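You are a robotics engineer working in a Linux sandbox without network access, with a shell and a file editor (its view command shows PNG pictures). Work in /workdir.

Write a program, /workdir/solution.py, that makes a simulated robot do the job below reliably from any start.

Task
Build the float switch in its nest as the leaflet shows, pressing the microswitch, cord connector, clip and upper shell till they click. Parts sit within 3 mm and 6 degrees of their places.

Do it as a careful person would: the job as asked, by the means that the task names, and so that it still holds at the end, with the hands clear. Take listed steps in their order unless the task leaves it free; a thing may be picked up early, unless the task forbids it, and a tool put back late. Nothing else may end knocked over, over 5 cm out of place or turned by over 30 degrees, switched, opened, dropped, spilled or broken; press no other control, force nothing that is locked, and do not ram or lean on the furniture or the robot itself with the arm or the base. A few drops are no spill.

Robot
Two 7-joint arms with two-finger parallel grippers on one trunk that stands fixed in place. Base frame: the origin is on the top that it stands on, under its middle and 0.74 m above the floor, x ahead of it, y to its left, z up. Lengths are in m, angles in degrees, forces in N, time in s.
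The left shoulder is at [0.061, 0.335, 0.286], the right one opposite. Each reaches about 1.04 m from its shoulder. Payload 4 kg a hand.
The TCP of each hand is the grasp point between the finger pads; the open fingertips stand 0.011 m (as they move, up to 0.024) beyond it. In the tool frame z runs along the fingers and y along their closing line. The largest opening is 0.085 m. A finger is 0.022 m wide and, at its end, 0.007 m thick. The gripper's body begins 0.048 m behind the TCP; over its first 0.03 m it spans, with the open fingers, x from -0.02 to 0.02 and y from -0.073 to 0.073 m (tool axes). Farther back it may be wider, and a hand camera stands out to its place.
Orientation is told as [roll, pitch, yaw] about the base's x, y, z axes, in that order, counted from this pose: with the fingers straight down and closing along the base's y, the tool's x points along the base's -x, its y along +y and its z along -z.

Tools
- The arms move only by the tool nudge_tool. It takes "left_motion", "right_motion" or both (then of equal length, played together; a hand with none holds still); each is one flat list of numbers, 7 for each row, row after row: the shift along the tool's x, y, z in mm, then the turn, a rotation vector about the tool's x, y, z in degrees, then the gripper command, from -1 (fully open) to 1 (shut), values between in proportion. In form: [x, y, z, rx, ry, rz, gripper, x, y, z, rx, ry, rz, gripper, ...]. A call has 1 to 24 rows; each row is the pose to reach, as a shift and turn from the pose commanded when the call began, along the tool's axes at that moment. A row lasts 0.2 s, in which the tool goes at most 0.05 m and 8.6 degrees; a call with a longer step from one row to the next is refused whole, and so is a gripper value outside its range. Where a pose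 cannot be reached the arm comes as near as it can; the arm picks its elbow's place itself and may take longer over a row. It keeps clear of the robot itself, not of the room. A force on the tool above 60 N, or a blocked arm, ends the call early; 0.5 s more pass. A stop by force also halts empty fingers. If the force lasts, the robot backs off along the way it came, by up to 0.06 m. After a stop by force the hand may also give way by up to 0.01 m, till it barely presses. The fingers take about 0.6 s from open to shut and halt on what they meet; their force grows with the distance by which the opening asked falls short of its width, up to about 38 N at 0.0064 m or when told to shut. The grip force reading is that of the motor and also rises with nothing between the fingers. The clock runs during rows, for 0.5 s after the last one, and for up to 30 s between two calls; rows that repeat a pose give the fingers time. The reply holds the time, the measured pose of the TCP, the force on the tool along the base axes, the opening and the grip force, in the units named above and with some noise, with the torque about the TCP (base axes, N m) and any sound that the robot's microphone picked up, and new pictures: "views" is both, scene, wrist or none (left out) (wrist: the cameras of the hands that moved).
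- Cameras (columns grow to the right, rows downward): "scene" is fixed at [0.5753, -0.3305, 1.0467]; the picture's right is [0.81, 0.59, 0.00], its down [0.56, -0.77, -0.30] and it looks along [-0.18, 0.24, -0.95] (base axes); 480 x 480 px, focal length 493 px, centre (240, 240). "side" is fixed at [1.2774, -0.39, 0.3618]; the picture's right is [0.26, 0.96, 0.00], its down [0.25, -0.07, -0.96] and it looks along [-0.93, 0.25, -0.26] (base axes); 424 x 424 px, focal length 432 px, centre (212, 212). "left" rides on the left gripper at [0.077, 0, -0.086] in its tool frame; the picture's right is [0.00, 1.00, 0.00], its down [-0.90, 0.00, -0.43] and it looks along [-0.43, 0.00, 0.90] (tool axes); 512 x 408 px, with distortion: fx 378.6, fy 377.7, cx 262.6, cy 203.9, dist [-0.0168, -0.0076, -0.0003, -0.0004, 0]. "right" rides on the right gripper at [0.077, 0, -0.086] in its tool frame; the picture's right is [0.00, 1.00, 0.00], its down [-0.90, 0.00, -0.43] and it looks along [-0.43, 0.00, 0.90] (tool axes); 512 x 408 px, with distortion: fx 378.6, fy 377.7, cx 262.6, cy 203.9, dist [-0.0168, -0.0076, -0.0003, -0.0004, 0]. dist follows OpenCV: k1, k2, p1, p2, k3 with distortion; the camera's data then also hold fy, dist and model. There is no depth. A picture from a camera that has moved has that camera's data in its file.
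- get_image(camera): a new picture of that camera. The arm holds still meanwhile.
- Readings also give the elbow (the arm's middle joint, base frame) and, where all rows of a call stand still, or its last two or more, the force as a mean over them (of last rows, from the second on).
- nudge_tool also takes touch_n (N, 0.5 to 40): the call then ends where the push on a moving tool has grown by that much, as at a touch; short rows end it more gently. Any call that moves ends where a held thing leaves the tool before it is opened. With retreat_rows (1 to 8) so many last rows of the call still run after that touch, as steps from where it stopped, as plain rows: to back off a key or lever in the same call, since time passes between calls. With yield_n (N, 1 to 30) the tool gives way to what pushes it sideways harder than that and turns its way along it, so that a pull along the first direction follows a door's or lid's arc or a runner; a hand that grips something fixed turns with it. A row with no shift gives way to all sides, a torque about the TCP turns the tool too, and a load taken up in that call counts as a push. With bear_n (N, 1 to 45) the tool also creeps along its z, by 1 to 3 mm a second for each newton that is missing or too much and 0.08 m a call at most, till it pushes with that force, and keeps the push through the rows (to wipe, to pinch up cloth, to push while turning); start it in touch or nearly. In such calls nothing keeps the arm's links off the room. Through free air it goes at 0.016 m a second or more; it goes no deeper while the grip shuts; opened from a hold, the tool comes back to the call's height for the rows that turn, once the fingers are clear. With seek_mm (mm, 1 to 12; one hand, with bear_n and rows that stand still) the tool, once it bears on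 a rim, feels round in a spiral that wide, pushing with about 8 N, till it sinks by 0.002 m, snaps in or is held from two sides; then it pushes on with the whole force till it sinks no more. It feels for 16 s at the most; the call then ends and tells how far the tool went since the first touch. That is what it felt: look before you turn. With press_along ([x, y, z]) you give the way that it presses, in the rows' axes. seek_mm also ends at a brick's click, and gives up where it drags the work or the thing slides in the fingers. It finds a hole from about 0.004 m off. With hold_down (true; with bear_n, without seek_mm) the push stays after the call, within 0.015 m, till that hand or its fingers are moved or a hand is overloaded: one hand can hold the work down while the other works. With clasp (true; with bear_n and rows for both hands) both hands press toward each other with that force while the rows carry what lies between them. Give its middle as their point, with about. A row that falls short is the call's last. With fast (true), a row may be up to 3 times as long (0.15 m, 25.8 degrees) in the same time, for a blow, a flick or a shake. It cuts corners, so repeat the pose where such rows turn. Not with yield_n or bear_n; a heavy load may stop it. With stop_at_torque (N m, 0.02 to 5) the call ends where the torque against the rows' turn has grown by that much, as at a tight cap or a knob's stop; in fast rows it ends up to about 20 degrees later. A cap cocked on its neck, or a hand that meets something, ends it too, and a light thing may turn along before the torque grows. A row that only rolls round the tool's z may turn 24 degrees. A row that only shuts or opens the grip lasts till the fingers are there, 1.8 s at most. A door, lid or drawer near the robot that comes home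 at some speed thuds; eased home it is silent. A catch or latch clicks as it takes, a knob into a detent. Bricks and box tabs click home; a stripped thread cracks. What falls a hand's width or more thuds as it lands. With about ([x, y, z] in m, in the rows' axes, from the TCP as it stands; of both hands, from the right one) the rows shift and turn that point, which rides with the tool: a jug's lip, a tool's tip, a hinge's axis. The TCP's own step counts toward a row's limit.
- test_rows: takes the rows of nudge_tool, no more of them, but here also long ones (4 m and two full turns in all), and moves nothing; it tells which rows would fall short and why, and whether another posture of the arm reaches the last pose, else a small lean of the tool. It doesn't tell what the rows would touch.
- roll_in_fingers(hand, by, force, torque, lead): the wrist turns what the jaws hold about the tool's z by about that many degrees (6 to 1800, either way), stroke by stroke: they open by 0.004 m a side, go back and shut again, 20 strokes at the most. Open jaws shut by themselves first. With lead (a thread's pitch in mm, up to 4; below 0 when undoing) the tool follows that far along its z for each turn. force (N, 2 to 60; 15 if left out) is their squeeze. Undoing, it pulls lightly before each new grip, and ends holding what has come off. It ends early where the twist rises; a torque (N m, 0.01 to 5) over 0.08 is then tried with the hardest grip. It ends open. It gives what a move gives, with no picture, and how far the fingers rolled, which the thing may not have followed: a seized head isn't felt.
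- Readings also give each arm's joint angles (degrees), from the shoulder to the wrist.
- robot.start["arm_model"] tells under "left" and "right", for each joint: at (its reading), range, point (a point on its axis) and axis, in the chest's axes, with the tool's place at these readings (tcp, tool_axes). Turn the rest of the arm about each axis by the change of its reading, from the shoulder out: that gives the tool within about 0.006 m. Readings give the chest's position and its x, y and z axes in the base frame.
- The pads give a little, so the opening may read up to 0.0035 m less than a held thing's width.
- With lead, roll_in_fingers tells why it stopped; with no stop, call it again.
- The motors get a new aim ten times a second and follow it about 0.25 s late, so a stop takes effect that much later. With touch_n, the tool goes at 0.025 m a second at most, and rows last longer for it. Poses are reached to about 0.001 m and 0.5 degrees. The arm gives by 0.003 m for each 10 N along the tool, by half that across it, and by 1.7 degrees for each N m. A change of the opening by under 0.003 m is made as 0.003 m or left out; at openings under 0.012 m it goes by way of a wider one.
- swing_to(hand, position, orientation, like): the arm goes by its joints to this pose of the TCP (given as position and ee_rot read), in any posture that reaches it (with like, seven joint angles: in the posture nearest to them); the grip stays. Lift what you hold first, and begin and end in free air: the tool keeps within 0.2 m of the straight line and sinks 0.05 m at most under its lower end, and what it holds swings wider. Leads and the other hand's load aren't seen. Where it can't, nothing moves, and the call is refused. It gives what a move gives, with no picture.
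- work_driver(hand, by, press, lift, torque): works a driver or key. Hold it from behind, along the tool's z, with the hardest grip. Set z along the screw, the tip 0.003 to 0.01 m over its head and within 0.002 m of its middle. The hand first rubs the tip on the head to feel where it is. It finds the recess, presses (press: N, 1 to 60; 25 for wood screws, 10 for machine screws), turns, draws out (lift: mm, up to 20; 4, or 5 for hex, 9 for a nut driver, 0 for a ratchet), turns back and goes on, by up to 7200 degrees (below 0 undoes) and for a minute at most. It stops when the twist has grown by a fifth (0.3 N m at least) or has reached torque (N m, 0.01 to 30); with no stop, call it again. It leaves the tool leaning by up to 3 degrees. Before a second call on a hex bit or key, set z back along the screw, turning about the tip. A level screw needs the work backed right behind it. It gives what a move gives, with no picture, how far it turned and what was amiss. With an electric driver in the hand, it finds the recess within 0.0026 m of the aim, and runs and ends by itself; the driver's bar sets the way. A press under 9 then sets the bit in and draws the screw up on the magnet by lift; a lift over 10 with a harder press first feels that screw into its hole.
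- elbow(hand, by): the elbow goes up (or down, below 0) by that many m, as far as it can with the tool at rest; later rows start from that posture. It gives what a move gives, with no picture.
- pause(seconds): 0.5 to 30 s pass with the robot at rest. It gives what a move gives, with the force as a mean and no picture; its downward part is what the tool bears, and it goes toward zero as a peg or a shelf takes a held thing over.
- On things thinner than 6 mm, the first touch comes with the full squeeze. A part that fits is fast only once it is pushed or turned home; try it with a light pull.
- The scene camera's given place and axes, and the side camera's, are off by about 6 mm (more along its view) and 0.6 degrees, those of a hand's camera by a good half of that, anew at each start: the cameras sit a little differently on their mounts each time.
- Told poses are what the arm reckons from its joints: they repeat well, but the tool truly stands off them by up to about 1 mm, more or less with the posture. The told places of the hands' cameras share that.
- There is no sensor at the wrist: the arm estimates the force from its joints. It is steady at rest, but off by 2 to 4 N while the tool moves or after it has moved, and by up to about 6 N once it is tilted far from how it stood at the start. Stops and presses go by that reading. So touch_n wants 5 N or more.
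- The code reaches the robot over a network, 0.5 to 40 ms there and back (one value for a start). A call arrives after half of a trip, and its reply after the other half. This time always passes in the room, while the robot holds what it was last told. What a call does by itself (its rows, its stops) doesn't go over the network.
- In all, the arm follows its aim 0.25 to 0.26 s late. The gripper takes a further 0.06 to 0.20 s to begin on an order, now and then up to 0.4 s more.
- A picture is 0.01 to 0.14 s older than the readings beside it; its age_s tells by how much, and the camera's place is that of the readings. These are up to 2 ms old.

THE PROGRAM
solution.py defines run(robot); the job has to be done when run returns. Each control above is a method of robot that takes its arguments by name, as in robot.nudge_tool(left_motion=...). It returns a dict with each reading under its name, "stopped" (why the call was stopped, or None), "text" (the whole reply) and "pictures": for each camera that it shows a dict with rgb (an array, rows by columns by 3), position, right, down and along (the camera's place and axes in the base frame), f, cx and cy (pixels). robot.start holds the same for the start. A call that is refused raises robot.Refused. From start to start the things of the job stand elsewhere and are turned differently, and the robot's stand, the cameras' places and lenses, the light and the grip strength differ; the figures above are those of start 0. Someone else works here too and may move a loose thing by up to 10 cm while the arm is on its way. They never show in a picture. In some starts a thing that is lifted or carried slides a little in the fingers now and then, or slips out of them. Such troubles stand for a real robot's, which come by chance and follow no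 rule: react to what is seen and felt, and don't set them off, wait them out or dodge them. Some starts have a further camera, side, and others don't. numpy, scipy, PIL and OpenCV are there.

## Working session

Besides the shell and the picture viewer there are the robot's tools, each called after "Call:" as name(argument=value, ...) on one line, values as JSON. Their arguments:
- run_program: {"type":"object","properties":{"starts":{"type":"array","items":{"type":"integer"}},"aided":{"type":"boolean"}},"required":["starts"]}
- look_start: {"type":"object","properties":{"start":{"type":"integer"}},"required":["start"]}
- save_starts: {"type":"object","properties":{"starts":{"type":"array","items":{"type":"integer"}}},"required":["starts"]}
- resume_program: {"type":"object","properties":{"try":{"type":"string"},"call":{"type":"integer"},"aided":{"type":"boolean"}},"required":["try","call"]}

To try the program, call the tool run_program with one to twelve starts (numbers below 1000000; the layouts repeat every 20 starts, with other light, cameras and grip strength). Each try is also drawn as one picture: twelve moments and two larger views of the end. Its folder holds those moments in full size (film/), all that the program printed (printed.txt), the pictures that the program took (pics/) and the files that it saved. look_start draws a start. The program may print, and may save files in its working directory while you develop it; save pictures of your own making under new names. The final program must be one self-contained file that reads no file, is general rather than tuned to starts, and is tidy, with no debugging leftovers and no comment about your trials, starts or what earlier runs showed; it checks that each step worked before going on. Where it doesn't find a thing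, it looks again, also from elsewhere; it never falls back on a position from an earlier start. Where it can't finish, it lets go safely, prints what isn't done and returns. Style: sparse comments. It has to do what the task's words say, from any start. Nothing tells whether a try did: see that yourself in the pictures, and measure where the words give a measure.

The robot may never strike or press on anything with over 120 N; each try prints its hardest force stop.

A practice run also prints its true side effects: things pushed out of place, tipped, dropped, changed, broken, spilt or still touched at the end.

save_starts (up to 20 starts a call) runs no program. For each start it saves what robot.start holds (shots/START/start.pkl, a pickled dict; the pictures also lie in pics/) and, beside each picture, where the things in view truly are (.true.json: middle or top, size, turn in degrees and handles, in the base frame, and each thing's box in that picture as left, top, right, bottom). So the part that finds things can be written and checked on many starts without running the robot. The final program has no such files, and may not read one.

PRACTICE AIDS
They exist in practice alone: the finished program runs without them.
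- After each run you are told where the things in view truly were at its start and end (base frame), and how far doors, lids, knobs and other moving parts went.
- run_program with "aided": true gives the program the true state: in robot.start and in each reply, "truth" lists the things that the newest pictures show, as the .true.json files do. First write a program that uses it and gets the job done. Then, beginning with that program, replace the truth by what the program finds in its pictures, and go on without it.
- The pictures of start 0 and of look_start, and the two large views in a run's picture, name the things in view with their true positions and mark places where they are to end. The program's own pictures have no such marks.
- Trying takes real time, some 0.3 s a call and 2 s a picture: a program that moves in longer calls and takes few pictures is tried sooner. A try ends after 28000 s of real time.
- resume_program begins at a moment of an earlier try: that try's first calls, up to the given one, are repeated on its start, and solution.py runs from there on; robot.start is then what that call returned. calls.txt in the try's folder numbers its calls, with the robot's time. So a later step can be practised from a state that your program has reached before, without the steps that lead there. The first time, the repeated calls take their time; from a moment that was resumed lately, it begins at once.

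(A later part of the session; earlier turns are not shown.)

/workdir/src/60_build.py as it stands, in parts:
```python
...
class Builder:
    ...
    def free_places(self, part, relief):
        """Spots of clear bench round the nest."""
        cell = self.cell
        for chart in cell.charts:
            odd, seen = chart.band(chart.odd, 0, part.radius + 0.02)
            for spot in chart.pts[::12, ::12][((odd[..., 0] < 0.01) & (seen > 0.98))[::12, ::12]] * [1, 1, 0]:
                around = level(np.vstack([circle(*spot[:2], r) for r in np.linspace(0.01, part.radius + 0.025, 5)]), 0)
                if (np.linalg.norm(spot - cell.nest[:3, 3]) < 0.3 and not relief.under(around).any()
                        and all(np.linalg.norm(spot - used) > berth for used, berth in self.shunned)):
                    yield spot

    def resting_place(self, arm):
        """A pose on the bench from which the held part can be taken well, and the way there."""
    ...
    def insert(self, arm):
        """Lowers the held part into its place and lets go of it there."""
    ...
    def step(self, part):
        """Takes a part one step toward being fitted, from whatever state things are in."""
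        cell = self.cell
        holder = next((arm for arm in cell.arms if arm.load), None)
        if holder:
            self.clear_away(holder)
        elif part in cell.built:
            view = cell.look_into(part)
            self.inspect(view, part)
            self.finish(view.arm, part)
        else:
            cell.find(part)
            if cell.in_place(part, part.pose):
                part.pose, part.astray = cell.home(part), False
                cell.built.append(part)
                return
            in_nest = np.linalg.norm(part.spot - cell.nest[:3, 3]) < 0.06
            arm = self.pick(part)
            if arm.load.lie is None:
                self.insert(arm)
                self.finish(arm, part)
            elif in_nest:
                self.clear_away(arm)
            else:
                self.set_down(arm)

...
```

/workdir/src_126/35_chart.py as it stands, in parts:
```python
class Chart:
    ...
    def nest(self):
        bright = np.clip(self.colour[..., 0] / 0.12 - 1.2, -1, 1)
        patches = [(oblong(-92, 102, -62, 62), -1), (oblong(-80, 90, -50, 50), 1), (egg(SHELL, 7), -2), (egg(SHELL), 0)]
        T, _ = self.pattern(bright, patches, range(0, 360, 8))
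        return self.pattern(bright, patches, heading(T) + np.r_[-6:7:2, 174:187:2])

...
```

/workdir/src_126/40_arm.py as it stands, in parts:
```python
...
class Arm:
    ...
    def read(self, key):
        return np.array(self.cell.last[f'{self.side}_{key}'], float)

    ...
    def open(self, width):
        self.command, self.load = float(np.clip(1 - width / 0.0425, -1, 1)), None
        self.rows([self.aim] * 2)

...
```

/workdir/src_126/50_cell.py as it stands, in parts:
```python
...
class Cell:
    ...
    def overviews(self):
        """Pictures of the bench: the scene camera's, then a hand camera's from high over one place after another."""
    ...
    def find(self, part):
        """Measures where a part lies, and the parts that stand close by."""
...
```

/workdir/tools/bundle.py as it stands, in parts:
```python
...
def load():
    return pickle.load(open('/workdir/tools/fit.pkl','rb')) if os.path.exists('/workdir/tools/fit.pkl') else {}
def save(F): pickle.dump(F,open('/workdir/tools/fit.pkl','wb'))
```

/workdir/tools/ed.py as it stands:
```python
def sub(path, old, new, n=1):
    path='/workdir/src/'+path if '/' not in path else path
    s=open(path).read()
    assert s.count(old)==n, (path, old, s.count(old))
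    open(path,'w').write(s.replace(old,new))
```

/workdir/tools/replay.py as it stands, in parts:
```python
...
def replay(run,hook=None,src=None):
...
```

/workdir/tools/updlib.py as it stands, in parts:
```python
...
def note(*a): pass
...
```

View /workdir/view/s294_last.png

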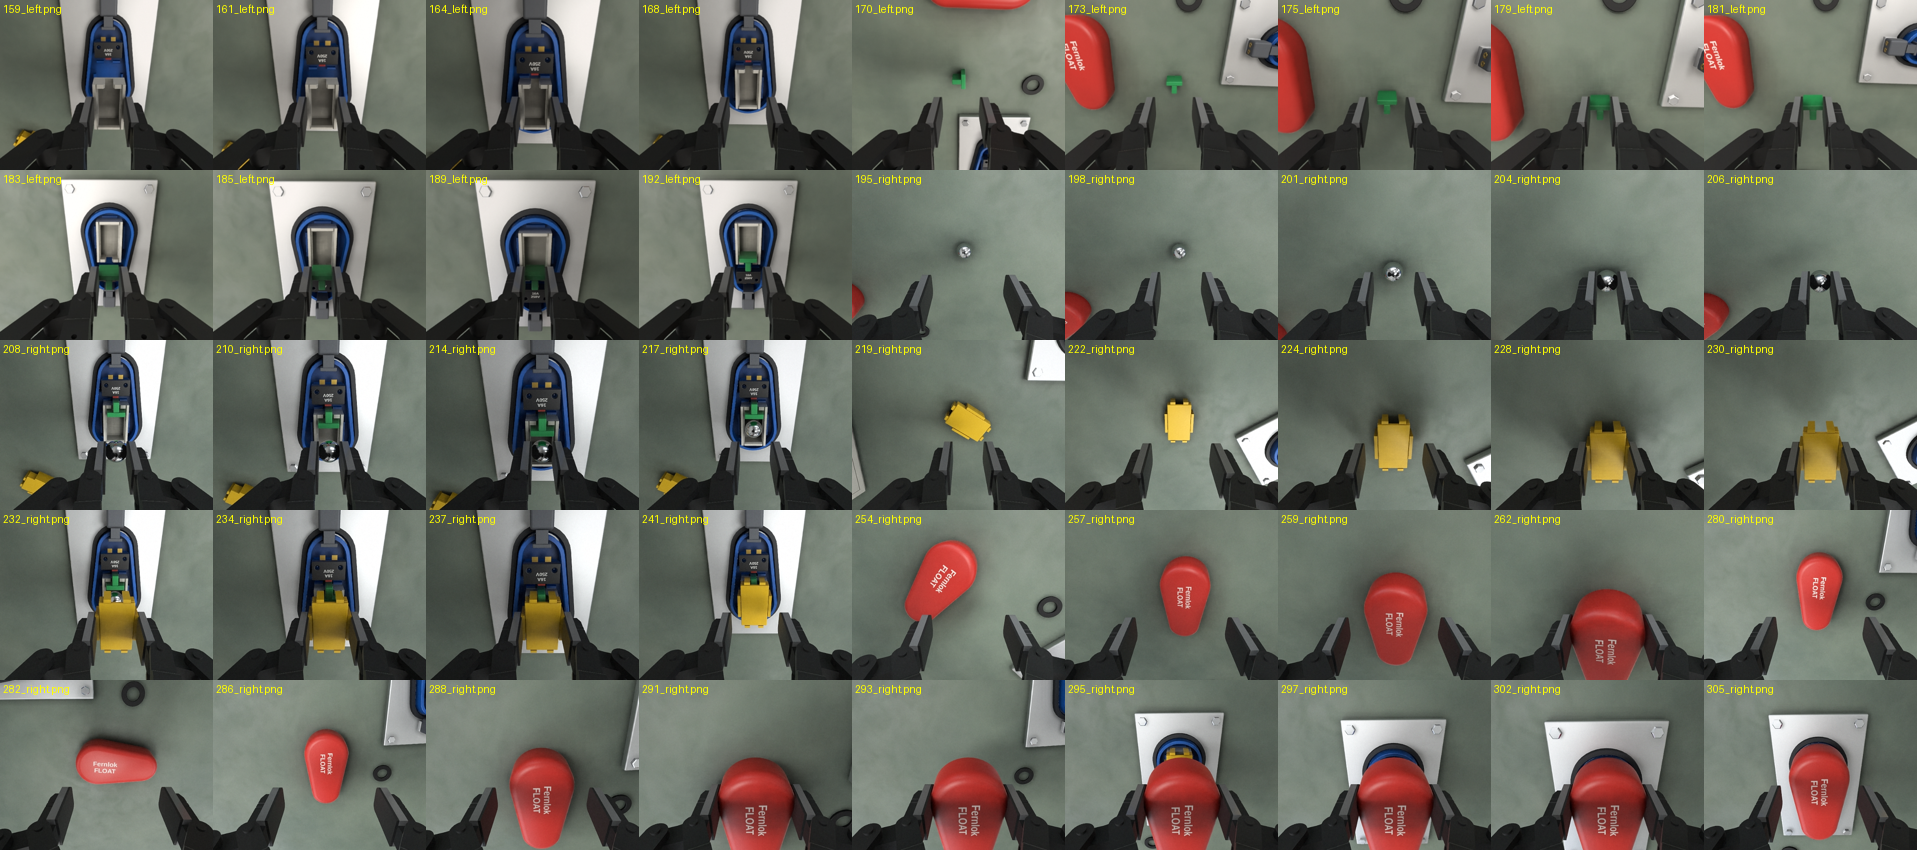

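```bash
cd /workdir; python3 - <<'E'
import glob, numpy as np
from PIL import Image, ImageDraw
names=['208','210','214','217','232','234','237','241']
W=Image.new('RGB',(4*480,2*480))
for i,n in enumerate(names):
    im=Image.open('/workdir/runs/129_start294/pics/%s_right.png'%n).convert('RGB'); a=np.array(im).astype(int)
    g=(a[...,1]>a[...,0]*1.6+8)&(a[...,1]>a[...,2]*1.15); ys,xs=np.nonzero(g)
    cx,cy=int(np.median(xs)),int(np.percentile(ys,5))
    c=im.crop((cx-40,cy-30,cx+40,cy+50)).resize((480,480),Image.BICUBIC).point(lambda v:min(255,int(255*(v/255)**0.6))); ImageDraw.Draw(c).text((3,3),n,fill=(255,255,0)); W.paste(c,(i%4*480,i//4*480))
W.save('/workdir/view/s294_zoom.png')
E
```

```text
(no output)
```

View /workdir/view/s294_zoom.png

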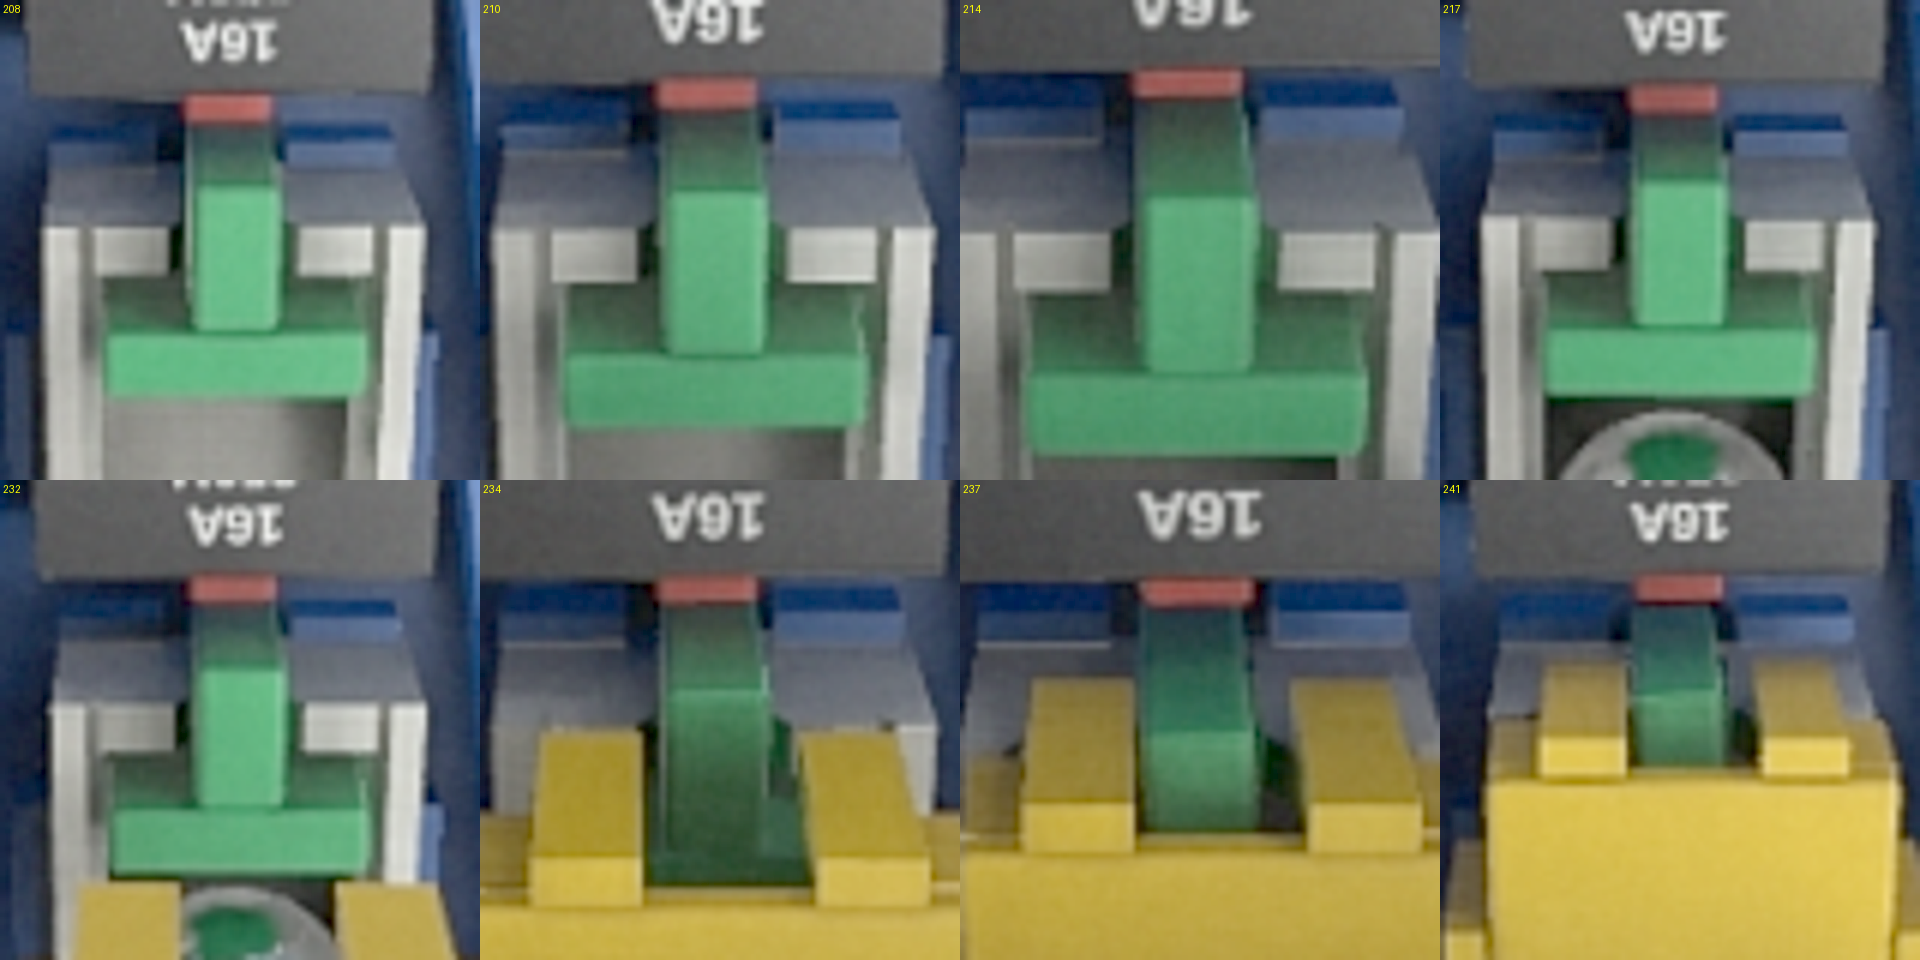

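```bash
cd /workdir; cat > /tmp/e.py <<'E'
exec(open('tools/ed.py').read())
sub('60_build.py','''        """Spots of clear bench round the nest."""
        cell = self.cell
        for chart in cell.charts:
''','''        """Spots of clear bench round the nest, about an inch apart."""
        cell, spots = self.cell, {}
        for chart in cell.charts:
''')
sub('60_build.py','''                    yield spot

    def resting_place''','''                    spots[tuple(spot // (12 * chart.CELL))] = spot
        return list(spots.values())

    def seek_room(self, part):
        """Charts the bench afresh till enough free places are known for a part; more are wanted after a setback."""
        cell = self.cell
        relief, views = cell.relief(part), cell.overviews()
        while len(self.free_places(part, relief)) < min(20 * part.steps, 50) and (view := next(views, None)):
            cell.charts.append(cell.chart(view))
            note('NOTE room', len(self.free_places(part, relief)))  # dbg

    def resting_place''')
sub('60_build.py','''        else:
            cell.find(part)
''','''        else:
            self.seek_room(part)
            cell.find(part)
''')
sub('60_build.py','about an inch apart','about 24 mm apart')
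E
python3 /tmp/e.py; python3 tools/build.py; rm -rf __pycache__; awk 'length>120 && !/# dbg/' src/*.py; grep -n "__len__\|__bool__" src/*.py; grep -n "def free_places" -A24 src/60_build.py
```

```text
2104 lines
225:    def free_places(self, part, relief):
226-        """Spots of clear bench round the nest, about 24 mm apart."""
227-        cell, spots = self.cell, {}
228-        for chart in cell.charts:
229-            odd, seen = chart.band(chart.odd, 0, part.radius + 0.02)
230-            for spot in chart.pts[::12, ::12][((odd[..., 0] < 0.01) & (seen > 0.98))[::12, ::12]] * [1, 1, 0]:
231-                around = level(np.vstack([circle(*spot[:2], r) for r in np.linspace(0.01, part.radius + 0.025, 5)]), 0)
232-                if (np.linalg.norm(spot - cell.nest[:3, 3]) < 0.3 and not relief.under(around).any()
233-                        and all(np.linalg.norm(spot - used) > berth for used, berth in self.shunned)):
234-                    spots[tuple(spot // (12 * chart.CELL))] = spot
235-        return list(spots.values())
236-
237-    def seek_room(self, part):
238-        """Charts the bench afresh till enough free places are known for a part; more are wanted after a setback."""
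239-        cell = self.cell
240-        relief, views = cell.relief(part), cell.overviews()
241-        while len(self.free_places(part, relief)) < min(20 * part.steps, 50) and (view := next(views, None)):
242-            cell.charts.append(cell.chart(view))
243-            note('NOTE room', len(self.free_places(part, relief)))  # dbg
244-
245-    def resting_place(self, arm):
246-        """A pose on the bench from which the held part can be taken well, and the way there."""
247-        cell, load, part = self.cell, arm.load, arm.load.part
248-        relief = cell.relief(part)
249-        lies = [part.model.resting(T) for T in (np.eye(4) if load.lie is None else load.lie, load.picked)]
```

Call:
run_program(starts=[295,315,335,355,308,375])

```text
start 295: the program ran to its end; ended at 831 s after 417 calls; force stops 0; side effects: none; picture: runs/131_start295/film.png
truly, at the start (base frame, m): lower shell middle [0.294, -0.111, 0.009], turned 132.0 degrees; ball cage middle [0.295, -0.383, 0.008], turned -80.0 degrees; striker middle [0.412, -0.199, 0.01], turned 49.0 degrees; steel ball middle [0.392, -0.329, 0.01], turned 20.0 degrees; microswitch middle [0.125, -0.1, 0.005], turned -22.0 degrees; cord connector middle [0.424, -0.392, 0.008], turned -27.0 degrees; cage clip middle [0.18, -0.315, 0.008], turned 138.0 degrees; upper shell middle [0.512, -0.293, 0.014], turned 62.0 degrees; leaflet middle [0.497, 0.011, 0.133], turned -39.0 degrees
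truly, at the end (base frame, m): lower shell middle [0.213, -0.214, 0.017], turned -45.0 degrees; ball cage middle [0.201, -0.202, 0.02], turned -45.0 degrees; striker middle [0.215, -0.216, 0.025], turned -44.0 degrees; steel ball middle [0.198, -0.199, 0.024], turned -130.0 degrees; microswitch middle [0.229, -0.23, 0.023], turned -45.0 degrees; cord connector middle [0.255, -0.255, 0.022], turned -45.0 degrees; cage clip middle [0.201, -0.202, 0.032], turned 135.0 degrees; upper shell middle [0.213, -0.214, 0.032], turned -45.0 degrees
Trouble: the ball cage is not as it was seen
The float switch is built.
END sim time 830.6 calls 417 real 633

start 315: the program ran to its end; ended at 658 s after 359 calls; force stops 0; side effects: none; picture: runs/131_start315/film.png
truly, at the start (base frame, m): lower shell middle [0.294, -0.111, 0.009], turned 132.0 degrees; ball cage middle [0.295, -0.382, 0.008], turned -80.0 degrees; striker middle [0.412, -0.199, 0.01], turned 49.0 degrees; steel ball middle [0.392, -0.329, 0.01], turned 20.0 degrees; microswitch middle [0.125, -0.1, 0.005], turned -22.0 degrees; cord connector middle [0.424, -0.392, 0.008], turned -27.0 degrees; cage clip middle [0.18, -0.315, 0.008], turned 138.0 degrees; upper shell middle [0.512, -0.293, 0.014], turned 62.0 degrees; leaflet middle [0.497, 0.011, 0.133], turned -39.0 degrees
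truly, at the end (base frame, m): lower shell middle [0.213, -0.213, 0.017], turned -45.0 degrees; ball cage middle [0.201, -0.201, 0.02], turned -45.0 degrees; striker middle [0.215, -0.216, 0.025], turned -45.0 degrees; steel ball middle [0.198, -0.199, 0.024], turned -70.0 degrees; microswitch middle [0.229, -0.229, 0.023], turned -45.0 degrees; cord connector middle [0.254, -0.254, 0.022], turned -45.0 degrees; cage clip middle [0.201, -0.201, 0.032], turned -45.0 degrees; upper shell middle [0.213, -0.213, 0.032], turned -45.0 degrees
Trouble: the clip is not as it was seen
The float switch is built.
END sim time 657.6 calls 359 real 515

start 335: the program ran to its end; ended at 600 s after 341 calls; force stops 0; side effects: none; picture: runs/131_start335/film.png
truly, at the start (base frame, m): lower shell middle [0.294, -0.111, 0.009], turned 132.0 degrees; ball cage middle [0.295, -0.383, 0.008], turned -80.0 degrees; striker middle [0.412, -0.199, 0.01], turned 49.0 degrees; steel ball middle [0.392, -0.329, 0.01], turned 20.0 degrees; microswitch middle [0.125, -0.1, 0.005], turned -22.0 degrees; cord connector middle [0.424, -0.392, 0.008], turned -27.0 degrees; cage clip middle [0.18, -0.315, 0.008], turned 138.0 degrees; upper shell middle [0.512, -0.293, 0.014], turned 62.0 degrees; leaflet middle [0.497, 0.011, 0.133], turned -39.0 degrees
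truly, at the end (base frame, m): lower shell middle [0.213, -0.214, 0.017], turned -45.0 degrees; ball cage middle [0.201, -0.201, 0.02], turned -45.0 degrees; striker middle [0.215, -0.216, 0.025], turned -45.0 degrees; steel ball middle [0.198, -0.198, 0.024], turned 130.0 degrees; microswitch middle [0.229, -0.23, 0.023], turned -45.0 degrees; cord connector middle [0.254, -0.255, 0.022], turned -45.0 degrees; cage clip middle [0.201, -0.201, 0.032], turned 135.0 degrees; upper shell middle [0.213, -0.214, 0.032], turned -45.0 degrees
The float switch is built.
END sim time 600.2 calls 341 real 473

start 355: the program ran to its end; ended at 589 s after 328 calls; force stops 0; side effects: none; picture: runs/131_start355/film.png
truly, at the start (base frame, m): lower shell middle [0.294, -0.111, 0.009], turned 132.0 degrees; ball cage middle [0.295, -0.382, 0.008], turned -80.0 degrees; striker middle [0.412, -0.199, 0.01], turned 49.0 degrees; steel ball middle [0.392, -0.329, 0.01], turned 20.0 degrees; microswitch middle [0.125, -0.1, 0.005], turned -22.0 degrees; cord connector middle [0.424, -0.392, 0.008], turned -27.0 degrees; cage clip middle [0.18, -0.315, 0.008], turned 138.0 degrees; upper shell middle [0.512, -0.293, 0.014], turned 62.0 degrees; leaflet middle [0.497, 0.011, 0.133], turned -39.0 degrees
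truly, at the end (base frame, m): lower shell middle [0.213, -0.214, 0.017], turned -45.0 degrees; ball cage middle [0.201, -0.201, 0.02], turned -45.0 degrees; striker middle [0.216, -0.216, 0.025], turned -45.0 degrees; steel ball middle [0.199, -0.199, 0.024], turned 130.0 degrees; microswitch middle [0.229, -0.23, 0.023], turned -45.0 degrees; cord connector middle [0.254, -0.255, 0.022], turned -46.0 degrees; cage clip middle [0.201, -0.201, 0.032], turned 135.0 degrees; upper shell middle [0.213, -0.214, 0.032], turned -45.0 degrees
The float switch is built.
END sim time 589.4 calls 328 real 457

start 308: the program ran to its end; ended at 904 s after 421 calls; force stops 0; side effects: none; picture: runs/131_start308/film.png
truly, at the start (base frame, m): lower shell middle [0.147, -0.121, 0.009], turned -99.0 degrees; ball cage middle [0.419, 0.028, 0.008], turned 77.0 degrees; striker middle [0.272, -0.134, 0.01], turned 108.0 degrees; steel ball middle [0.472, -0.055, 0.01], turned -112.0 degrees; microswitch middle [0.081, -0.164, 0.005], turned -112.0 degrees; cord connector middle [0.31, 0.033, 0.008], turned 69.0 degrees; cage clip middle [0.508, 0.067, 0.008], turned 62.0 degrees; upper shell middle [0.406, -0.206, 0.014], turned -16.0 degrees; leaflet middle [0.42, 0.278, 0.133], turned 11.0 degrees
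truly, at the end (base frame, m): lower shell middle [0.302, -0.05, 0.017], turned 0.0 degrees; ball cage middle [0.284, -0.05, 0.02], turned 0.0 degrees; striker middle [0.305, -0.05, 0.025], turned 0.0 degrees; steel ball middle [0.28, -0.05, 0.024], turned -92.0 degrees; microswitch middle [0.324, -0.05, 0.023], turned 1.0 degrees; cord connector middle [0.36, -0.05, 0.022], turned 1.0 degrees; cage clip middle [0.284, -0.05, 0.032], turned 0.0 degrees; upper shell middle [0.302, -0.05, 0.032], turned 0.0 degrees
Trouble: the lower shell slipped out of the fingers
Trouble: the lower shell is not as it was seen
Trouble: the microswitch slipped out of the fingers
Trouble: the microswitch is not as it was seen
The float switch is built.
END sim time 904.2 calls 421 real 772

start 375: the program ran to its end; ended at 676 s after 373 calls; force stops 0; side effects: none; picture: runs/131_start375/film.png
truly, at the start (base frame, m): lower shell middle [0.294, -0.111, 0.009], turned 132.0 degrees; ball cage middle [0.295, -0.383, 0.008], turned -80.0 degrees; striker middle [0.412, -0.199, 0.01], turned 49.0 degrees; steel ball middle [0.392, -0.329, 0.01], turned 20.0 degrees; microswitch middle [0.125, -0.1, 0.005], turned -22.0 degrees; cord connector middle [0.424, -0.392, 0.008], turned -27.0 degrees; cage clip middle [0.18, -0.315, 0.008], turned 138.0 degrees; upper shell middle [0.512, -0.293, 0.014], turned 62.0 degrees; leaflet middle [0.497, 0.011, 0.133], turned -39.0 degrees
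truly, at the end (base frame, m): lower shell middle [0.213, -0.214, 0.017], turned -45.0 degrees; ball cage middle [0.201, -0.201, 0.02], turned -45.0 degrees; striker middle [0.216, -0.217, 0.025], turned -45.0 degrees; steel ball middle [0.199, -0.199, 0.024], turned -110.0 degrees; microswitch middle [0.229, -0.23, 0.023], turned -45.0 degrees; cord connector middle [0.254, -0.255, 0.022], turned -44.0 degrees; cage clip middle [0.201, -0.201, 0.032], turned 135.0 degrees; upper shell middle [0.213, -0.214, 0.032], turned -45.0 degrees
The float switch is built.
END sim time 675.9 calls 373 real 537
```

```bash
cd /workdir; ls runs | tail -7; python3 tools/rep.py 131 131 22 | cut -c1-170
```

```text
130_start295
131_start295
131_start308
131_start315
131_start335
131_start355
131_start375
## 131_start295 DONE snaps 4 ['END sim time 830.6 calls 417 real 633']
    lower shell : NOTE room 0
    lower shell : NOTE room 2
    lower shell : NOTE room 5
    lower shell : NOTE room 34
    cord connector : NOTE second side 0.144
    cord connector : grasp (0, 0) False right width 0.016 lie 0.0
    cord connector : set down at (343.3 -314.0 0.0 | 0.0 0.0 135.1)
    cord connector : astray cord connector score 7.409 share 0.474 [ 343.5 -313.7    7.9] yaw 135.394 lean 0.008
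    ball cage : grasp (-8, 0) False right width 0.027 lie 0.0
    ball cage : TROUBLE Trouble('the ball cage is not as it was seen') 308.6 167
    ball cage : grasp (-8, 0) False left width 0.027 lie 0.0
    ball cage : set down at (390.7 -121.5 0.0 | 0.0 0.0 -44.9)
    ball cage : astray ball cage score 16.491 share 0.697 [ 390.9 -122.3    7.2] yaw -44.896 lean 179.985
    ball cage : grasp (42, 0) False left width 0.046 lie 90.001
    ball cage : set down at (376.8 -103.3 13.5 | 90.0 0.0 45.1)
    ball cage : astray ball cage score 12.915 share 0.567 [ 380.8 -109.8   12.8] yaw 45.509 lean 89.992
    ball cage : grasp (42, 0) False right width 0.046 lie 0.0
    ball cage : set down at (438.7 -145.5 0.0 | 0.0 0.0 45.1)
    ball cage : astray ball cage score 17.656 share 0.584 [ 437.7 -145.5    8.7] yaw 44.902 lean 0.014
    steel ball : grasp (0, 0) False right width 0.019 lie 0.0
    steel ball : set down at (342.7 -289.5 -0.0 | 0.0 0.0 -44.9)
    steel ball : astray steel ball score 5.178 share 0.474 [ 343.2 -289.3    9.2] yaw 3.107 lean 0.001
## 131_start308 DONE snaps 4 ['END sim time 904.2 calls 421 real 772']
    lower shell : [nudge_tool t=70.8] stopped in row 4 (left hand): the held thing left the tool; the commanded pose is now the measured one
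    lower shell : TROUBLE Trouble('the lower shell slipped out of the fingers') 70.8 38
    lower shell : astray lower shell score 28.535 share 0.71 [ 158.6 -112.     7.8] yaw -122.157 lean 0.029
    lower shell : TROUBLE Trouble('the lower shell is not as it was seen') 99.4 50
    lower shell : astray lower shell score 29.431 share 0.749 [147.3 -53.6   8.7] yaw -121.994 lean 0.021
    lower shell : grasp (0, -6) False left width 0.052 lie 0.0
    lower shell : set down at (166.4 45.3 0.0 | 0.0 0.0 -89.9)
    lower shell : astray lower shell score 28.51 share 0.704 [166.3  45.4   7.9] yaw -89.925 lean 0.012
    microswitch : [swing_to t=228.8] stopped (left hand): the held thing left the tool; the commanded pose is now the measured one
    microswitch : NOTE resync (133.2 -83.4 3.5 | 0.0 -0.1 -143.9)
    microswitch : TROUBLE Trouble('the microswitch slipped out of the fingers') 228.8 109
    microswitch : astray microswitch score 5.032 share 0.325 [ 287.2 -120.1    7.6] yaw -139.465 lean 88.975
    microswitch : astray microswitch score 0.884 share 0.161 [320.4 -32.8  16.7] yaw 42.968 lean 53.345
    microswitch : astray microswitch score 0.731 share 0.071 [404.4   7.8  11.2] yaw 157.595 lean 90.001
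    microswitch : astray microswitch score 3.949 share 0.33 [ 286.  -119.4   11.2] yaw -42.333 lean 90.001
    microswitch : astray microswitch score 4.657 share 0.338 [ 288.1 -122.5   11.1] yaw 67.877 lean 90.006
    microswitch : astray microswitch score 5.254 share 0.376 [ 287.1 -120.3    7.7] yaw 154.115 lean 89.629
    microswitch : grasp (48, 0) False right width 0.029 lie 0.0
    microswitch : TROUBLE Trouble('the microswitch is not as it was seen') 422.4 160
    microswitch : astray microswitch score 6.408 share 0.397 [ 289.  -120.     7.4] yaw 101.828 lean 88.672
    microswitch : grasp (48, 0) False left width 0.028 lie 0.0
    microswitch : set down at (333.6 -146.2 0.0 | 0.0 0.0 -0.8)
## 131_start315 DONE snaps 4 ['END sim time 657.6 calls 359 real 515']
    cord connector : grasp (0, 0) False right width 0.016 lie 0.0
    cord connector : set down at (326.5 -319.1 0.0 | 0.0 0.0 135.1)
    cord connector : astray cord connector score 9.15 share 0.587 [ 325.9 -318.3    7.9] yaw 134.751 lean 0.004
    ball cage : grasp (-8, 0) False left width 0.027 lie 0.0
    ball cage : set down at (374.0 -270.5 0.0 | 0.0 0.0 -44.9)
    ball cage : astray ball cage score 18.759 share 0.696 [ 374.1 -271.1    8.2] yaw -44.801 lean 0.025
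    steel ball : grasp (0, 0) False right width 0.019 lie 0.0
    steel ball : set down at (350.0 -294.5 -0.0 | 0.0 0.0 -44.9)
    steel ball : astray steel ball score 5.958 share 0.539 [ 350.2 -294.5    9.3] yaw -5.442 lean 0.003
    clip : TROUBLE Trouble('the clip is not as it was seen') 451.8 251
    clip : grasp (0, 6) False left width 0.033 lie 0.0
    clip : set down at (374.0 -246.5 0.0 | 0.0 0.0 -45.0)
    clip : astray clip score 18.586 share 0.736 [ 373.9 -247.     8.4] yaw -45.185 lean 0.01
    upper shell : grasp (0, 0) False right width 0.057 lie 0.0
    upper shell : set down at (205.7 -30.3 0.0 | 0.0 0.0 135.1)
    upper shell : astray upper shell score 19.04 share 0.893 [205.5 -30.7  14.6] yaw 135.799 lean 0.013
    upper shell : down (0.4 -0.1 2.3 | 0.1 -0.0 -0.0) [-1.2  3.7  4.1] proud 2.333
## 131_start335 DONE snaps 4 ['END sim time 600.2 calls 341 real 473']
    lower shell : NOTE room 14
    lower shell : NOTE room 14
    lower shell : NOTE room 16
    lower shell : NOTE room 37
    cord connector : grasp (0, 0) False right width 0.016 lie 0.0
    cord connector : set down at (337.9 -297.7 0.0 | 0.0 0.0 -44.9)
    cord connector : astray cord connector score 8.456 share 0.536 [ 338.8 -297.7    7.8] yaw -44.328 lean 0.002
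    ball cage : grasp (0, 0) False right width 0.027 lie 0.0
    ball cage : set down at (362.4 -274.2 0.0 | 0.0 0.0 -44.9)
    ball cage : astray ball cage score 19.733 share 0.693 [ 362.6 -274.     7.6] yaw -44.732 lean 0.006
    steel ball : grasp (0, 0) False right width 0.019 lie 0.0
    steel ball : set down at (362.4 -298.2 -0.0 | 0.0 0.0 -44.9)
    steel ball : astray steel ball score 6.881 share 0.607 [ 362.9 -298.5    9.2] yaw -4.172 lean 0.002
    upper shell : grasp (0, 0) False right width 0.057 lie 0.0
    upper shell : set down at (200.5 -31.6 0.0 | 0.0 0.0 135.1)
    upper shell : NOTE room 116
    upper shell : astray upper shell score 19.257 share 0.902 [199.8 -32.9  14.9] yaw 135.263 lean 0.018
## 131_start355 DONE snaps 4 ['END sim time 589.4 calls 328 real 457']
    cord connector : grasp (0, 0) False right width 0.016 lie 0.0
    cord connector : set down at (350.5 -302.7 0.0 | 0.0 0.0 134.9)
    cord connector : astray cord connector score 10.979 share 0.669 [ 349.9 -302.5    8.1] yaw 134.625 lean 0.008
    ball cage : grasp (-8, 0) False left width 0.027 lie 0.0
    ball cage : set down at (374.0 -254.2 0.0 | 0.0 0.0 -45.1)
    ball cage : astray ball cage score 20.403 share 0.732 [ 374.7 -254.9    8.6] yaw -45.159 lean 0.005
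    steel ball : grasp (0, 0) False right width 0.019 lie 0.0
    steel ball : set down at (326.0 -302.2 -0.0 | 0.0 0.0 -45.1)
    steel ball : astray steel ball score 6.71 share 0.595 [ 326.5 -302.2    9.4] yaw 5.948 lean 0.001
    upper shell : grasp (0, 0) False right width 0.057 lie 0.0
    upper shell : set down at (181.7 -37.9 0.0 | 0.0 0.0 134.9)
    upper shell : astray upper shell score 20.02 share 0.934 [181.7 -37.7  15.2] yaw 134.947 lean 0.017
## 131_start375 DONE snaps 4 ['END sim time 675.9 calls 373 real 537']
     : NOTE resync (0.4 1.1 1.5 | 0.2 -0.1 -0.1)
    lower shell : NOTE room 10
    lower shell : NOTE room 12
    lower shell : NOTE room 15
    lower shell : NOTE room 38
    cord connector : grasp (0, 0) False right width 0.016 lie 0.0
    cord connector : set down at (341.6 -314.5 0.0 | 0.0 0.0 135.1)
    cord connector : astray cord connector score 8.511 share 0.541 [ 341.4 -314.     7.7] yaw 135.142 lean 179.997
    ball cage : grasp (-8, 0) False left width 0.027 lie 0.0
    ball cage : set down at (367.1 -262.2 0.0 | 0.0 0.0 -44.9)
    ball cage : astray ball cage score 19.572 share 0.71 [ 367.4 -262.9    7.7] yaw -44.702 lean 0.013
    steel ball : grasp (0, 0) False right width 0.019 lie 0.0
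    steel ball : set down at (344.9 -291.2 -0.0 | 0.0 0.0 -44.9)
    steel ball : astray steel ball score 6.559 share 0.584 [ 345.7 -291.3    9.3] yaw 5.321 lean 0.003
    upper shell : grasp (0, 0) False right width 0.057 lie 0.0
    upper shell : set down at (200.6 -27.0 0.0 | 0.0 0.0 135.1)
    upper shell : astray upper shell score 18.8 share 0.884 [201.1 -26.6  14.8] yaw 135.276 lean 0.015
    upper shell : SLID (0.4 -0.0 1.6 | 0.1 -3.8 -0.0) kept 0.637 free 0.924 px 1.821
    upper shell : down (0.7 -0.2 6.0 | -0.2 -4.2 -0.0) [ 1.2 -1.1 -0.5] proud 9.591
    upper shell : SLID (0.6 -0.0 1.3 | 0.1 -3.5 -0.0) kept 0.696 free 0.93 px 1.238
    upper shell : down (0.6 -0.5 6.0 | -0.1 -4.1 -0.1) [0.  1.7 1. ] proud 9.511
    upper shell : down (0.1 -1.0 5.5 | -0.0 -0.9 -0.1) [0.8 2.  7.5] proud 6.243
```

```bash
cd /workdir; awk '/===== ball cage/{f=1} /===== striker/{f=0} f' runs/131_start295/notes.txt | grep -v "^   \[" | cut -c1-170 | head -50; python3 - <<'E'
import pickle
from PIL import Image, ImageDraw
start,log=pickle.load(open('/workdir/runs/131_start295/log.pkl','rb'))
cases=[c for c in pickle.load(open('/workdir/runs/131_start295/cases.pkl','rb')) if c['part']=='ball cage']
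W=Image.new('RGB',(3*512,2*408))
for i,c in enumerate(cases[:3]):
    for j,k in enumerate((c['first'],c['second'])):
        im=Image.fromarray(list(log[k][2]['pictures'].values())[0]['rgb']); ImageDraw.Draw(im).text((3,3),str(k),fill=(255,255,0)); W.paste(im,(i*512,j*408))
W.save('/workdir/view/s295_cage.png')
E
```

```text
===== ball cage 294.0 161
recognise ball cage 0.617 (294.9 -383.0 0.0 | 0.0 0.0 100.3) colour 1.739
grasp (-8, 0) False right width 0.027 lie 0.0
track (294.4 -383.7 0.1 | 0.0 0.0 100.2) 0.534
TROUBLE Trouble('the ball cage is not as it was seen') 308.6 167
===== ball cage 308.6 167
recognise ball cage 0.613 (294.7 -383.4 0.4 | -0.0 -0.0 -79.9) colour 0.878
grasp (-8, 0) False left width 0.027 lie 0.0
track (295.9 -381.6 0.4 | -0.0 0.0 -79.7) 0.65
track (296.3 -382.0 0.3 | 0.0 0.0 -79.7) 0.635
gripped (296.4 -381.7 0.2 | -0.0 -0.0 -79.6) 0.555 width 0.027 in hand (0.2 -0.0 0.0 | -0.1 0.0 0.0)
set down at (390.7 -121.5 0.0 | 0.0 0.0 -44.9)
===== ball cage 368.8 185
guesses ball cage [9.0, 8.15, 7.06, 6.83, 6.78, 6.57, 6.52, 6.51]
astray ball cage score 16.491 share 0.697 [ 390.9 -122.3    7.2] yaw -44.896 lean 179.985 
astray took 3.23 views 187 189
grasp (42, 0) False left width 0.046 lie 90.001
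track (392.0 -120.9 15.3 | 176.2 0.1 -44.4) 0.716
track (392.1 -121.0 16.1 | 175.7 -0.0 -44.4) 0.523
gripped (392.1 -121.0 16.3 | 175.9 -0.0 -44.2) 0.5 width 0.046 in hand (0.1 0.2 0.2 | -0.0 -0.1 -0.1)
set down at (376.8 -103.3 13.5 | 90.0 0.0 45.1)
===== ball cage 423.8 206
guesses ball cage [7.15, 6.88, 6.75, 6.33, 4.81, 4.74, 4.22, 4.21]
astray ball cage score 12.915 share 0.567 [ 380.8 -109.8   12.8] yaw 45.509 lean 89.992 
astray took 3.586 views 214 216
grasp (42, 0) False right width 0.046 lie 0.0
track (387.0 -115.6 13.0 | -92.2 -0.2 45.8) 0.349
track (385.9 -114.6 13.5 | -90.5 0.1 45.5) 0.519
gripped (385.6 -114.6 13.6 | -90.9 0.0 45.8) 0.629 width 0.046 in hand (0.1 0.0 -0.1 | -0.2 -0.6 -0.2)
set down at (438.7 -145.5 0.0 | 0.0 0.0 45.1)
===== ball cage 485.4 233
guesses ball cage [8.49, 7.9, 7.79, 7.51, 7.36, 7.36, 6.61, 6.51]
astray ball cage score 17.656 share 0.584 [ 437.7 -145.5    8.7] yaw 44.902 lean 0.014 
astray took 3.155 views 236 238
recognise striker 0.788 (410.2 -199.8 0.0 | -0.0 0.0 48.9) colour 2.558
grasp (0, 0) True left width 0.027 lie None
track (439.7 -145.6 0.6 | -0.0 0.0 45.1) 0.7
track (439.6 -145.1 0.2 | -0.0 0.0 45.0) 0.639
gripped (439.7 -144.9 0.1 | -0.1 0.4 44.9) 0.556 width 0.027 in hand (-0.1 0.0 0.3 | 0.2 0.4 0.1)
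in hand (0.0 -0.0 -0.0 | -0.0 -0.1 -0.0) kept 0.584 free 0.585 px 0.055 0.027
in hand (-0.2 0.0 -0.0 | -0.0 0.4 0.0) kept 0.558 free 0.562 px 0.331 0.027
nest moved (0.1 -0.1 -0.5 | 0.0 0.0 0.0) 0.68 / lower shell (-0.3 0.2 0.0 | 0.0 -0.0 -0.3) 0.63
hover error (1.1 -0.1 44.3 | 0.1 -0.2 0.0)
in hand (-0.4 0.0 0.5 | -0.0 0.2 -0.0) kept 0.58 free 0.585 px 0.291 0.027
nest moved (-0.1 0.2 0.1 | 0.0 0.0 -0.1) 0.70 / lower shell (-0.4 0.2 -0.0 | -0.0 0.0 -0.4) 0.61
hover error (0.3 -0.5 20.6 | 0.0 -0.2 0.3)
in hand (-0.1 0.0 0.2 | -0.0 -0.3 -0.0) kept 0.615 free 0.628 px 0.275 0.027
down (-0.4 0.0 -0.1 | 0.0 0.1 0.2) [ 0.9 -0.6  5.5] proud -0.064
nest moved (0.4 -0.1 -0.0 | -0.0 0.0 0.0) 0.71 / lower shell (-0.4 0.2 -0.0 | -0.0 0.0 -0.3) 0.69 / ball cage (-0.2 -0.0 0.0 | 0.0 -0.0 0.1) 0.60
built ball cage (-0.6 -0.0 0.7 | -0.1 -0.2 0.2) 0.633 
```

View /workdir/view/s295_cage.png

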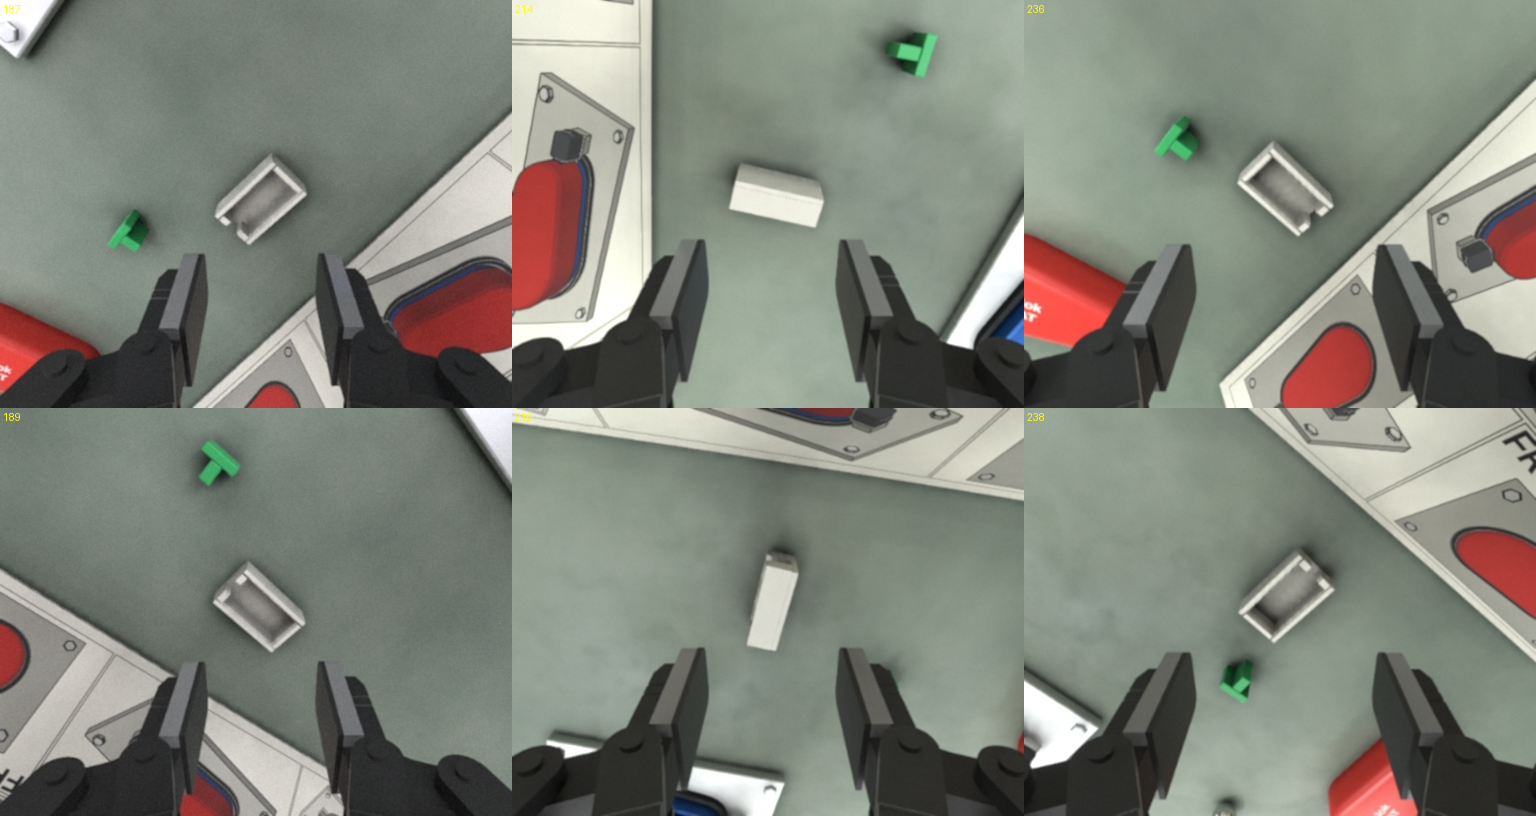

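```bash
cd /workdir; cat > tools/t_295.py <<'E'
import sys
sys.path.insert(0,'/workdir/tools')
from replay import replay
import numpy as np
class Stop(BaseException): pass
def hook(ns):
    C=ns['Cell']; orig=C.recognise_astray
    def ra(s,view,part):
        if part.name!='ball cage': return orig(s,view,part)
        ns['VERBOSE']=True; ns['note']=lambda *a:print(*[round(float(x),3) if isinstance(x,(float,np.floating)) else x for x in a])
        orig(s,view,part); raise Stop
    C.recognise_astray=ra; ns['Builder'].withdraw=lambda s:None
try: replay('131_start295',hook)
except Stop: pass
E
timeout 550 python3 tools/t_295.py | cut -c1-170; sed -n 1,288p src/30_view.py | grep -n "def agreement" -A22; cat tools/cases.py | head -70
```

```text
Trouble: the ball cage is not as it was seen
guesses ball cage [9.0, 8.15, 7.06, 6.83, 6.78, 6.57, 6.52, 6.51]
   judge score 15.635 share 0.533 colour 0.23 1.0 [ 389.8 -122.4    8.6] yaw -44.88 lean 0.014
   judge score 15.218 share 0.527 colour 0.318 1.0 [ 390.  -122.4    8.2] yaw 135.067 lean 0.018
   judge score 5.171 share 0.258 colour 2.574 1.0 [ 390.1 -123.2   13.6] yaw 140.826 lean 90.004
   judge score 16.491 share 0.697 colour 1.902 1.0 [ 390.9 -122.3    7.2] yaw -44.896 lean 179.985
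   judge score 5.401 share 0.267 colour 2.45 1.0 [ 390.8 -123.3   13.6] yaw -40.455 lean 89.998
   judge score 16.302 share 0.686 colour 2.171 1.0 [ 390.9 -122.3    7.2] yaw 135.08 lean 179.987
   judge score 7.532 share 0.37 colour 1.004 1.0 [ 386.8 -126.8   13.3] yaw 135.757 lean 89.992
   judge score 7.828 share 0.379 colour 1.018 1.0 [ 386.7 -126.8   13.2] yaw -44.558 lean 89.985
   judge score 3.667 share 0.208 colour 3.396 1.0 [ 394.7 -120.1    7.8] yaw 170.443 lean 0.004
   judge score 3.798 share 0.209 colour 2.669 1.0 [ 395.1 -120.2    7.9] yaw -9.157 lean 0.004
   judge score 6.254 share 0.325 colour 4.645 1.0 [ 395.  -108.9    7.8] yaw 45.807 lean 179.99
   judge score 3.859 share 0.226 colour 1.909 1.0 [ 381.4 -122.5   22.8] yaw -128.148 lean 90.041
   judge score 2.189 share 0.168 colour 2.468 1.0 [ 389.5 -122.     7.8] yaw -89.616 lean 0.004
   judge score 3.784 share 0.223 colour 2.608 1.0 [ 382.1 -123.7   23.1] yaw 74.008 lean 90.013
   judge score 5.671 share 0.306 colour 5.138 1.0 [ 395.  -108.9    7.8] yaw -134.309 lean 179.99
   judge score 6.246 share 0.271 colour 3.497 1.0 [ 389.8 -109.     8.1] yaw 44.993 lean 0.011
astray ball cage score 16.491 share 0.697 [ 390.9 -122.3    7.2] yaw -44.896 lean 179.985 
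astray took 8.525 views 187 189
261:def agreement(views, model, T, others):
262-    """How much some views speak for a pose, and the share of its edges that they show; each may be a little off."""
263-    counts = [len(Edges(view, model, T, 0, others).uv) for view in views]
264-    shares = [fit([view], model, T, (1, 1, 0.2, 0.1, 0.1, 0.1), shift(*T[:3, 3]), others)[1] for view in views]
265-    return np.subtract(shares, CHANCE / 2) @ np.sqrt(counts), np.mean(shares)
266-
267-
268-def surface_colour(view, model, T, others):
269-    """The mean colour of a picture where a model would show."""
270-    faces, eye = model.faces(T), view.pose[:3, 3]
271-    pts = np.einsum('kc,fcx->kfx', 0.2 + 0.4 * np.eye(3), faces).reshape(-1, 3)
272-    areas = np.tile(np.cross(faces[:, 1] - faces[:, 0], faces[:, 2] - faces[:, 0]), (3, 1))
273-    uv = view.project(pts)
274-    seen = view.inside(uv) & ~hidden(eye, pts, np.vstack([view.fingers, *others]))
275-    weights = np.maximum((areas * (eye - pts)).sum(1), 0) * seen
276-    return weights @ log_colour(view.sample(view.rgb, uv)) / (weights.sum() + 1e-15)
277-
278-
279-def print_shows(view, T):
280-    """Above zero if the top of a microswitch in some pose shows its white print, below if it is plain."""
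281-    if unit(view.pose[:3, 3] - T[:3, 3]) @ T[:3, 2] < 0.25:
282-        return 0
283-    patches = (np.array(list(itertools.product(range(-6, -1), ys, [10.3]))) * MM
exec(open('/workdir/tools/off.py').read())
import multiprocessing as mp, io, contextlib
VERBOSE='v' in sys.argv
def one(job):
    run,k=job; d=rundir(run); start,log=pickle.load(open(d+'/log.pkl','rb')); c=pickle.load(open(d+'/cases.pkl','rb'))[k]
    b,cell,part,v1,v2=setup(start,log,c); buf=io.StringIO(); t0=time.time()
    global note
    lines=[]
    def note(*a):
        if VERBOSE or a[0]=='astray' or (a[0]=='print' and part.printed): lines.append('        '+' '.join(str(round(float(x),2) if isinstance(x,(float,np.floating)) else np.round(x,2) if isinstance(x,list) else x) for x in a))
    T=cell.recognise_astray(v1,part); t=c['truth']
    if T is None: res='None'
    else:
        e=(apply(T,part.model.middle)-t['centre'])*1000
        res='%s err %s lean %.0f/%d yaw %.0f/%.0f'%('OK ' if np.linalg.norm(e)<6.5 else 'BAD',e.round(1),lean(T),t['tilt'],heading(T),t['yaw'])
    vis=bool(v1.inside(v1.project(np.array([t['centre']]))[0],10))
    ims=[draw(v,[(part.model,T if T is not None else shift(*t['centre']))],half=45,scale=3) if vis or T is not None else np.zeros((9,9,3),np.uint8) for v in (v1,v2)] if 'pic' in sys.argv else []
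    for im in ims: cv2.putText(im,'%s:%d'%(run,k),(3,14),0,0.5,(0,255,255),1)
    return '%s:%d %s %s z%.0f %s %.0fs%s'%(run,k,part.name,'visible' if vis else 'absent',t['centre'][2]*1000,res,time.time()-t0,'' if c['second']>c['first'] else ' (no 2nd)')+('\n'+'\n'.join(lines) if 'q' not in sys.argv and lines else ''),ims
jobs=[]
for a in sys.argv[1:]:
    if not a[0].isdigit(): continue
    if ':' in a: jobs+=[(a.split(':')[0],int(k)) for k in a.split(':')[1].split(',')]
    else:
        for d in sorted(glob.glob('/workdir/runs/%s*'%a)): jobs+=[(d.split('/')[-1],k) for k in range(len(pickle.load(open(d+'/cases.pkl','rb'))))]
cv2.setNumThreads(1)
with mp.Pool(os.cpu_count()) as p: R=p.map(one,jobs,1)
for r,_ in R: print(r)
if 'pic' in sys.argv: sheet([i for _,ims in R for i in ims],n=6,size=220)
```

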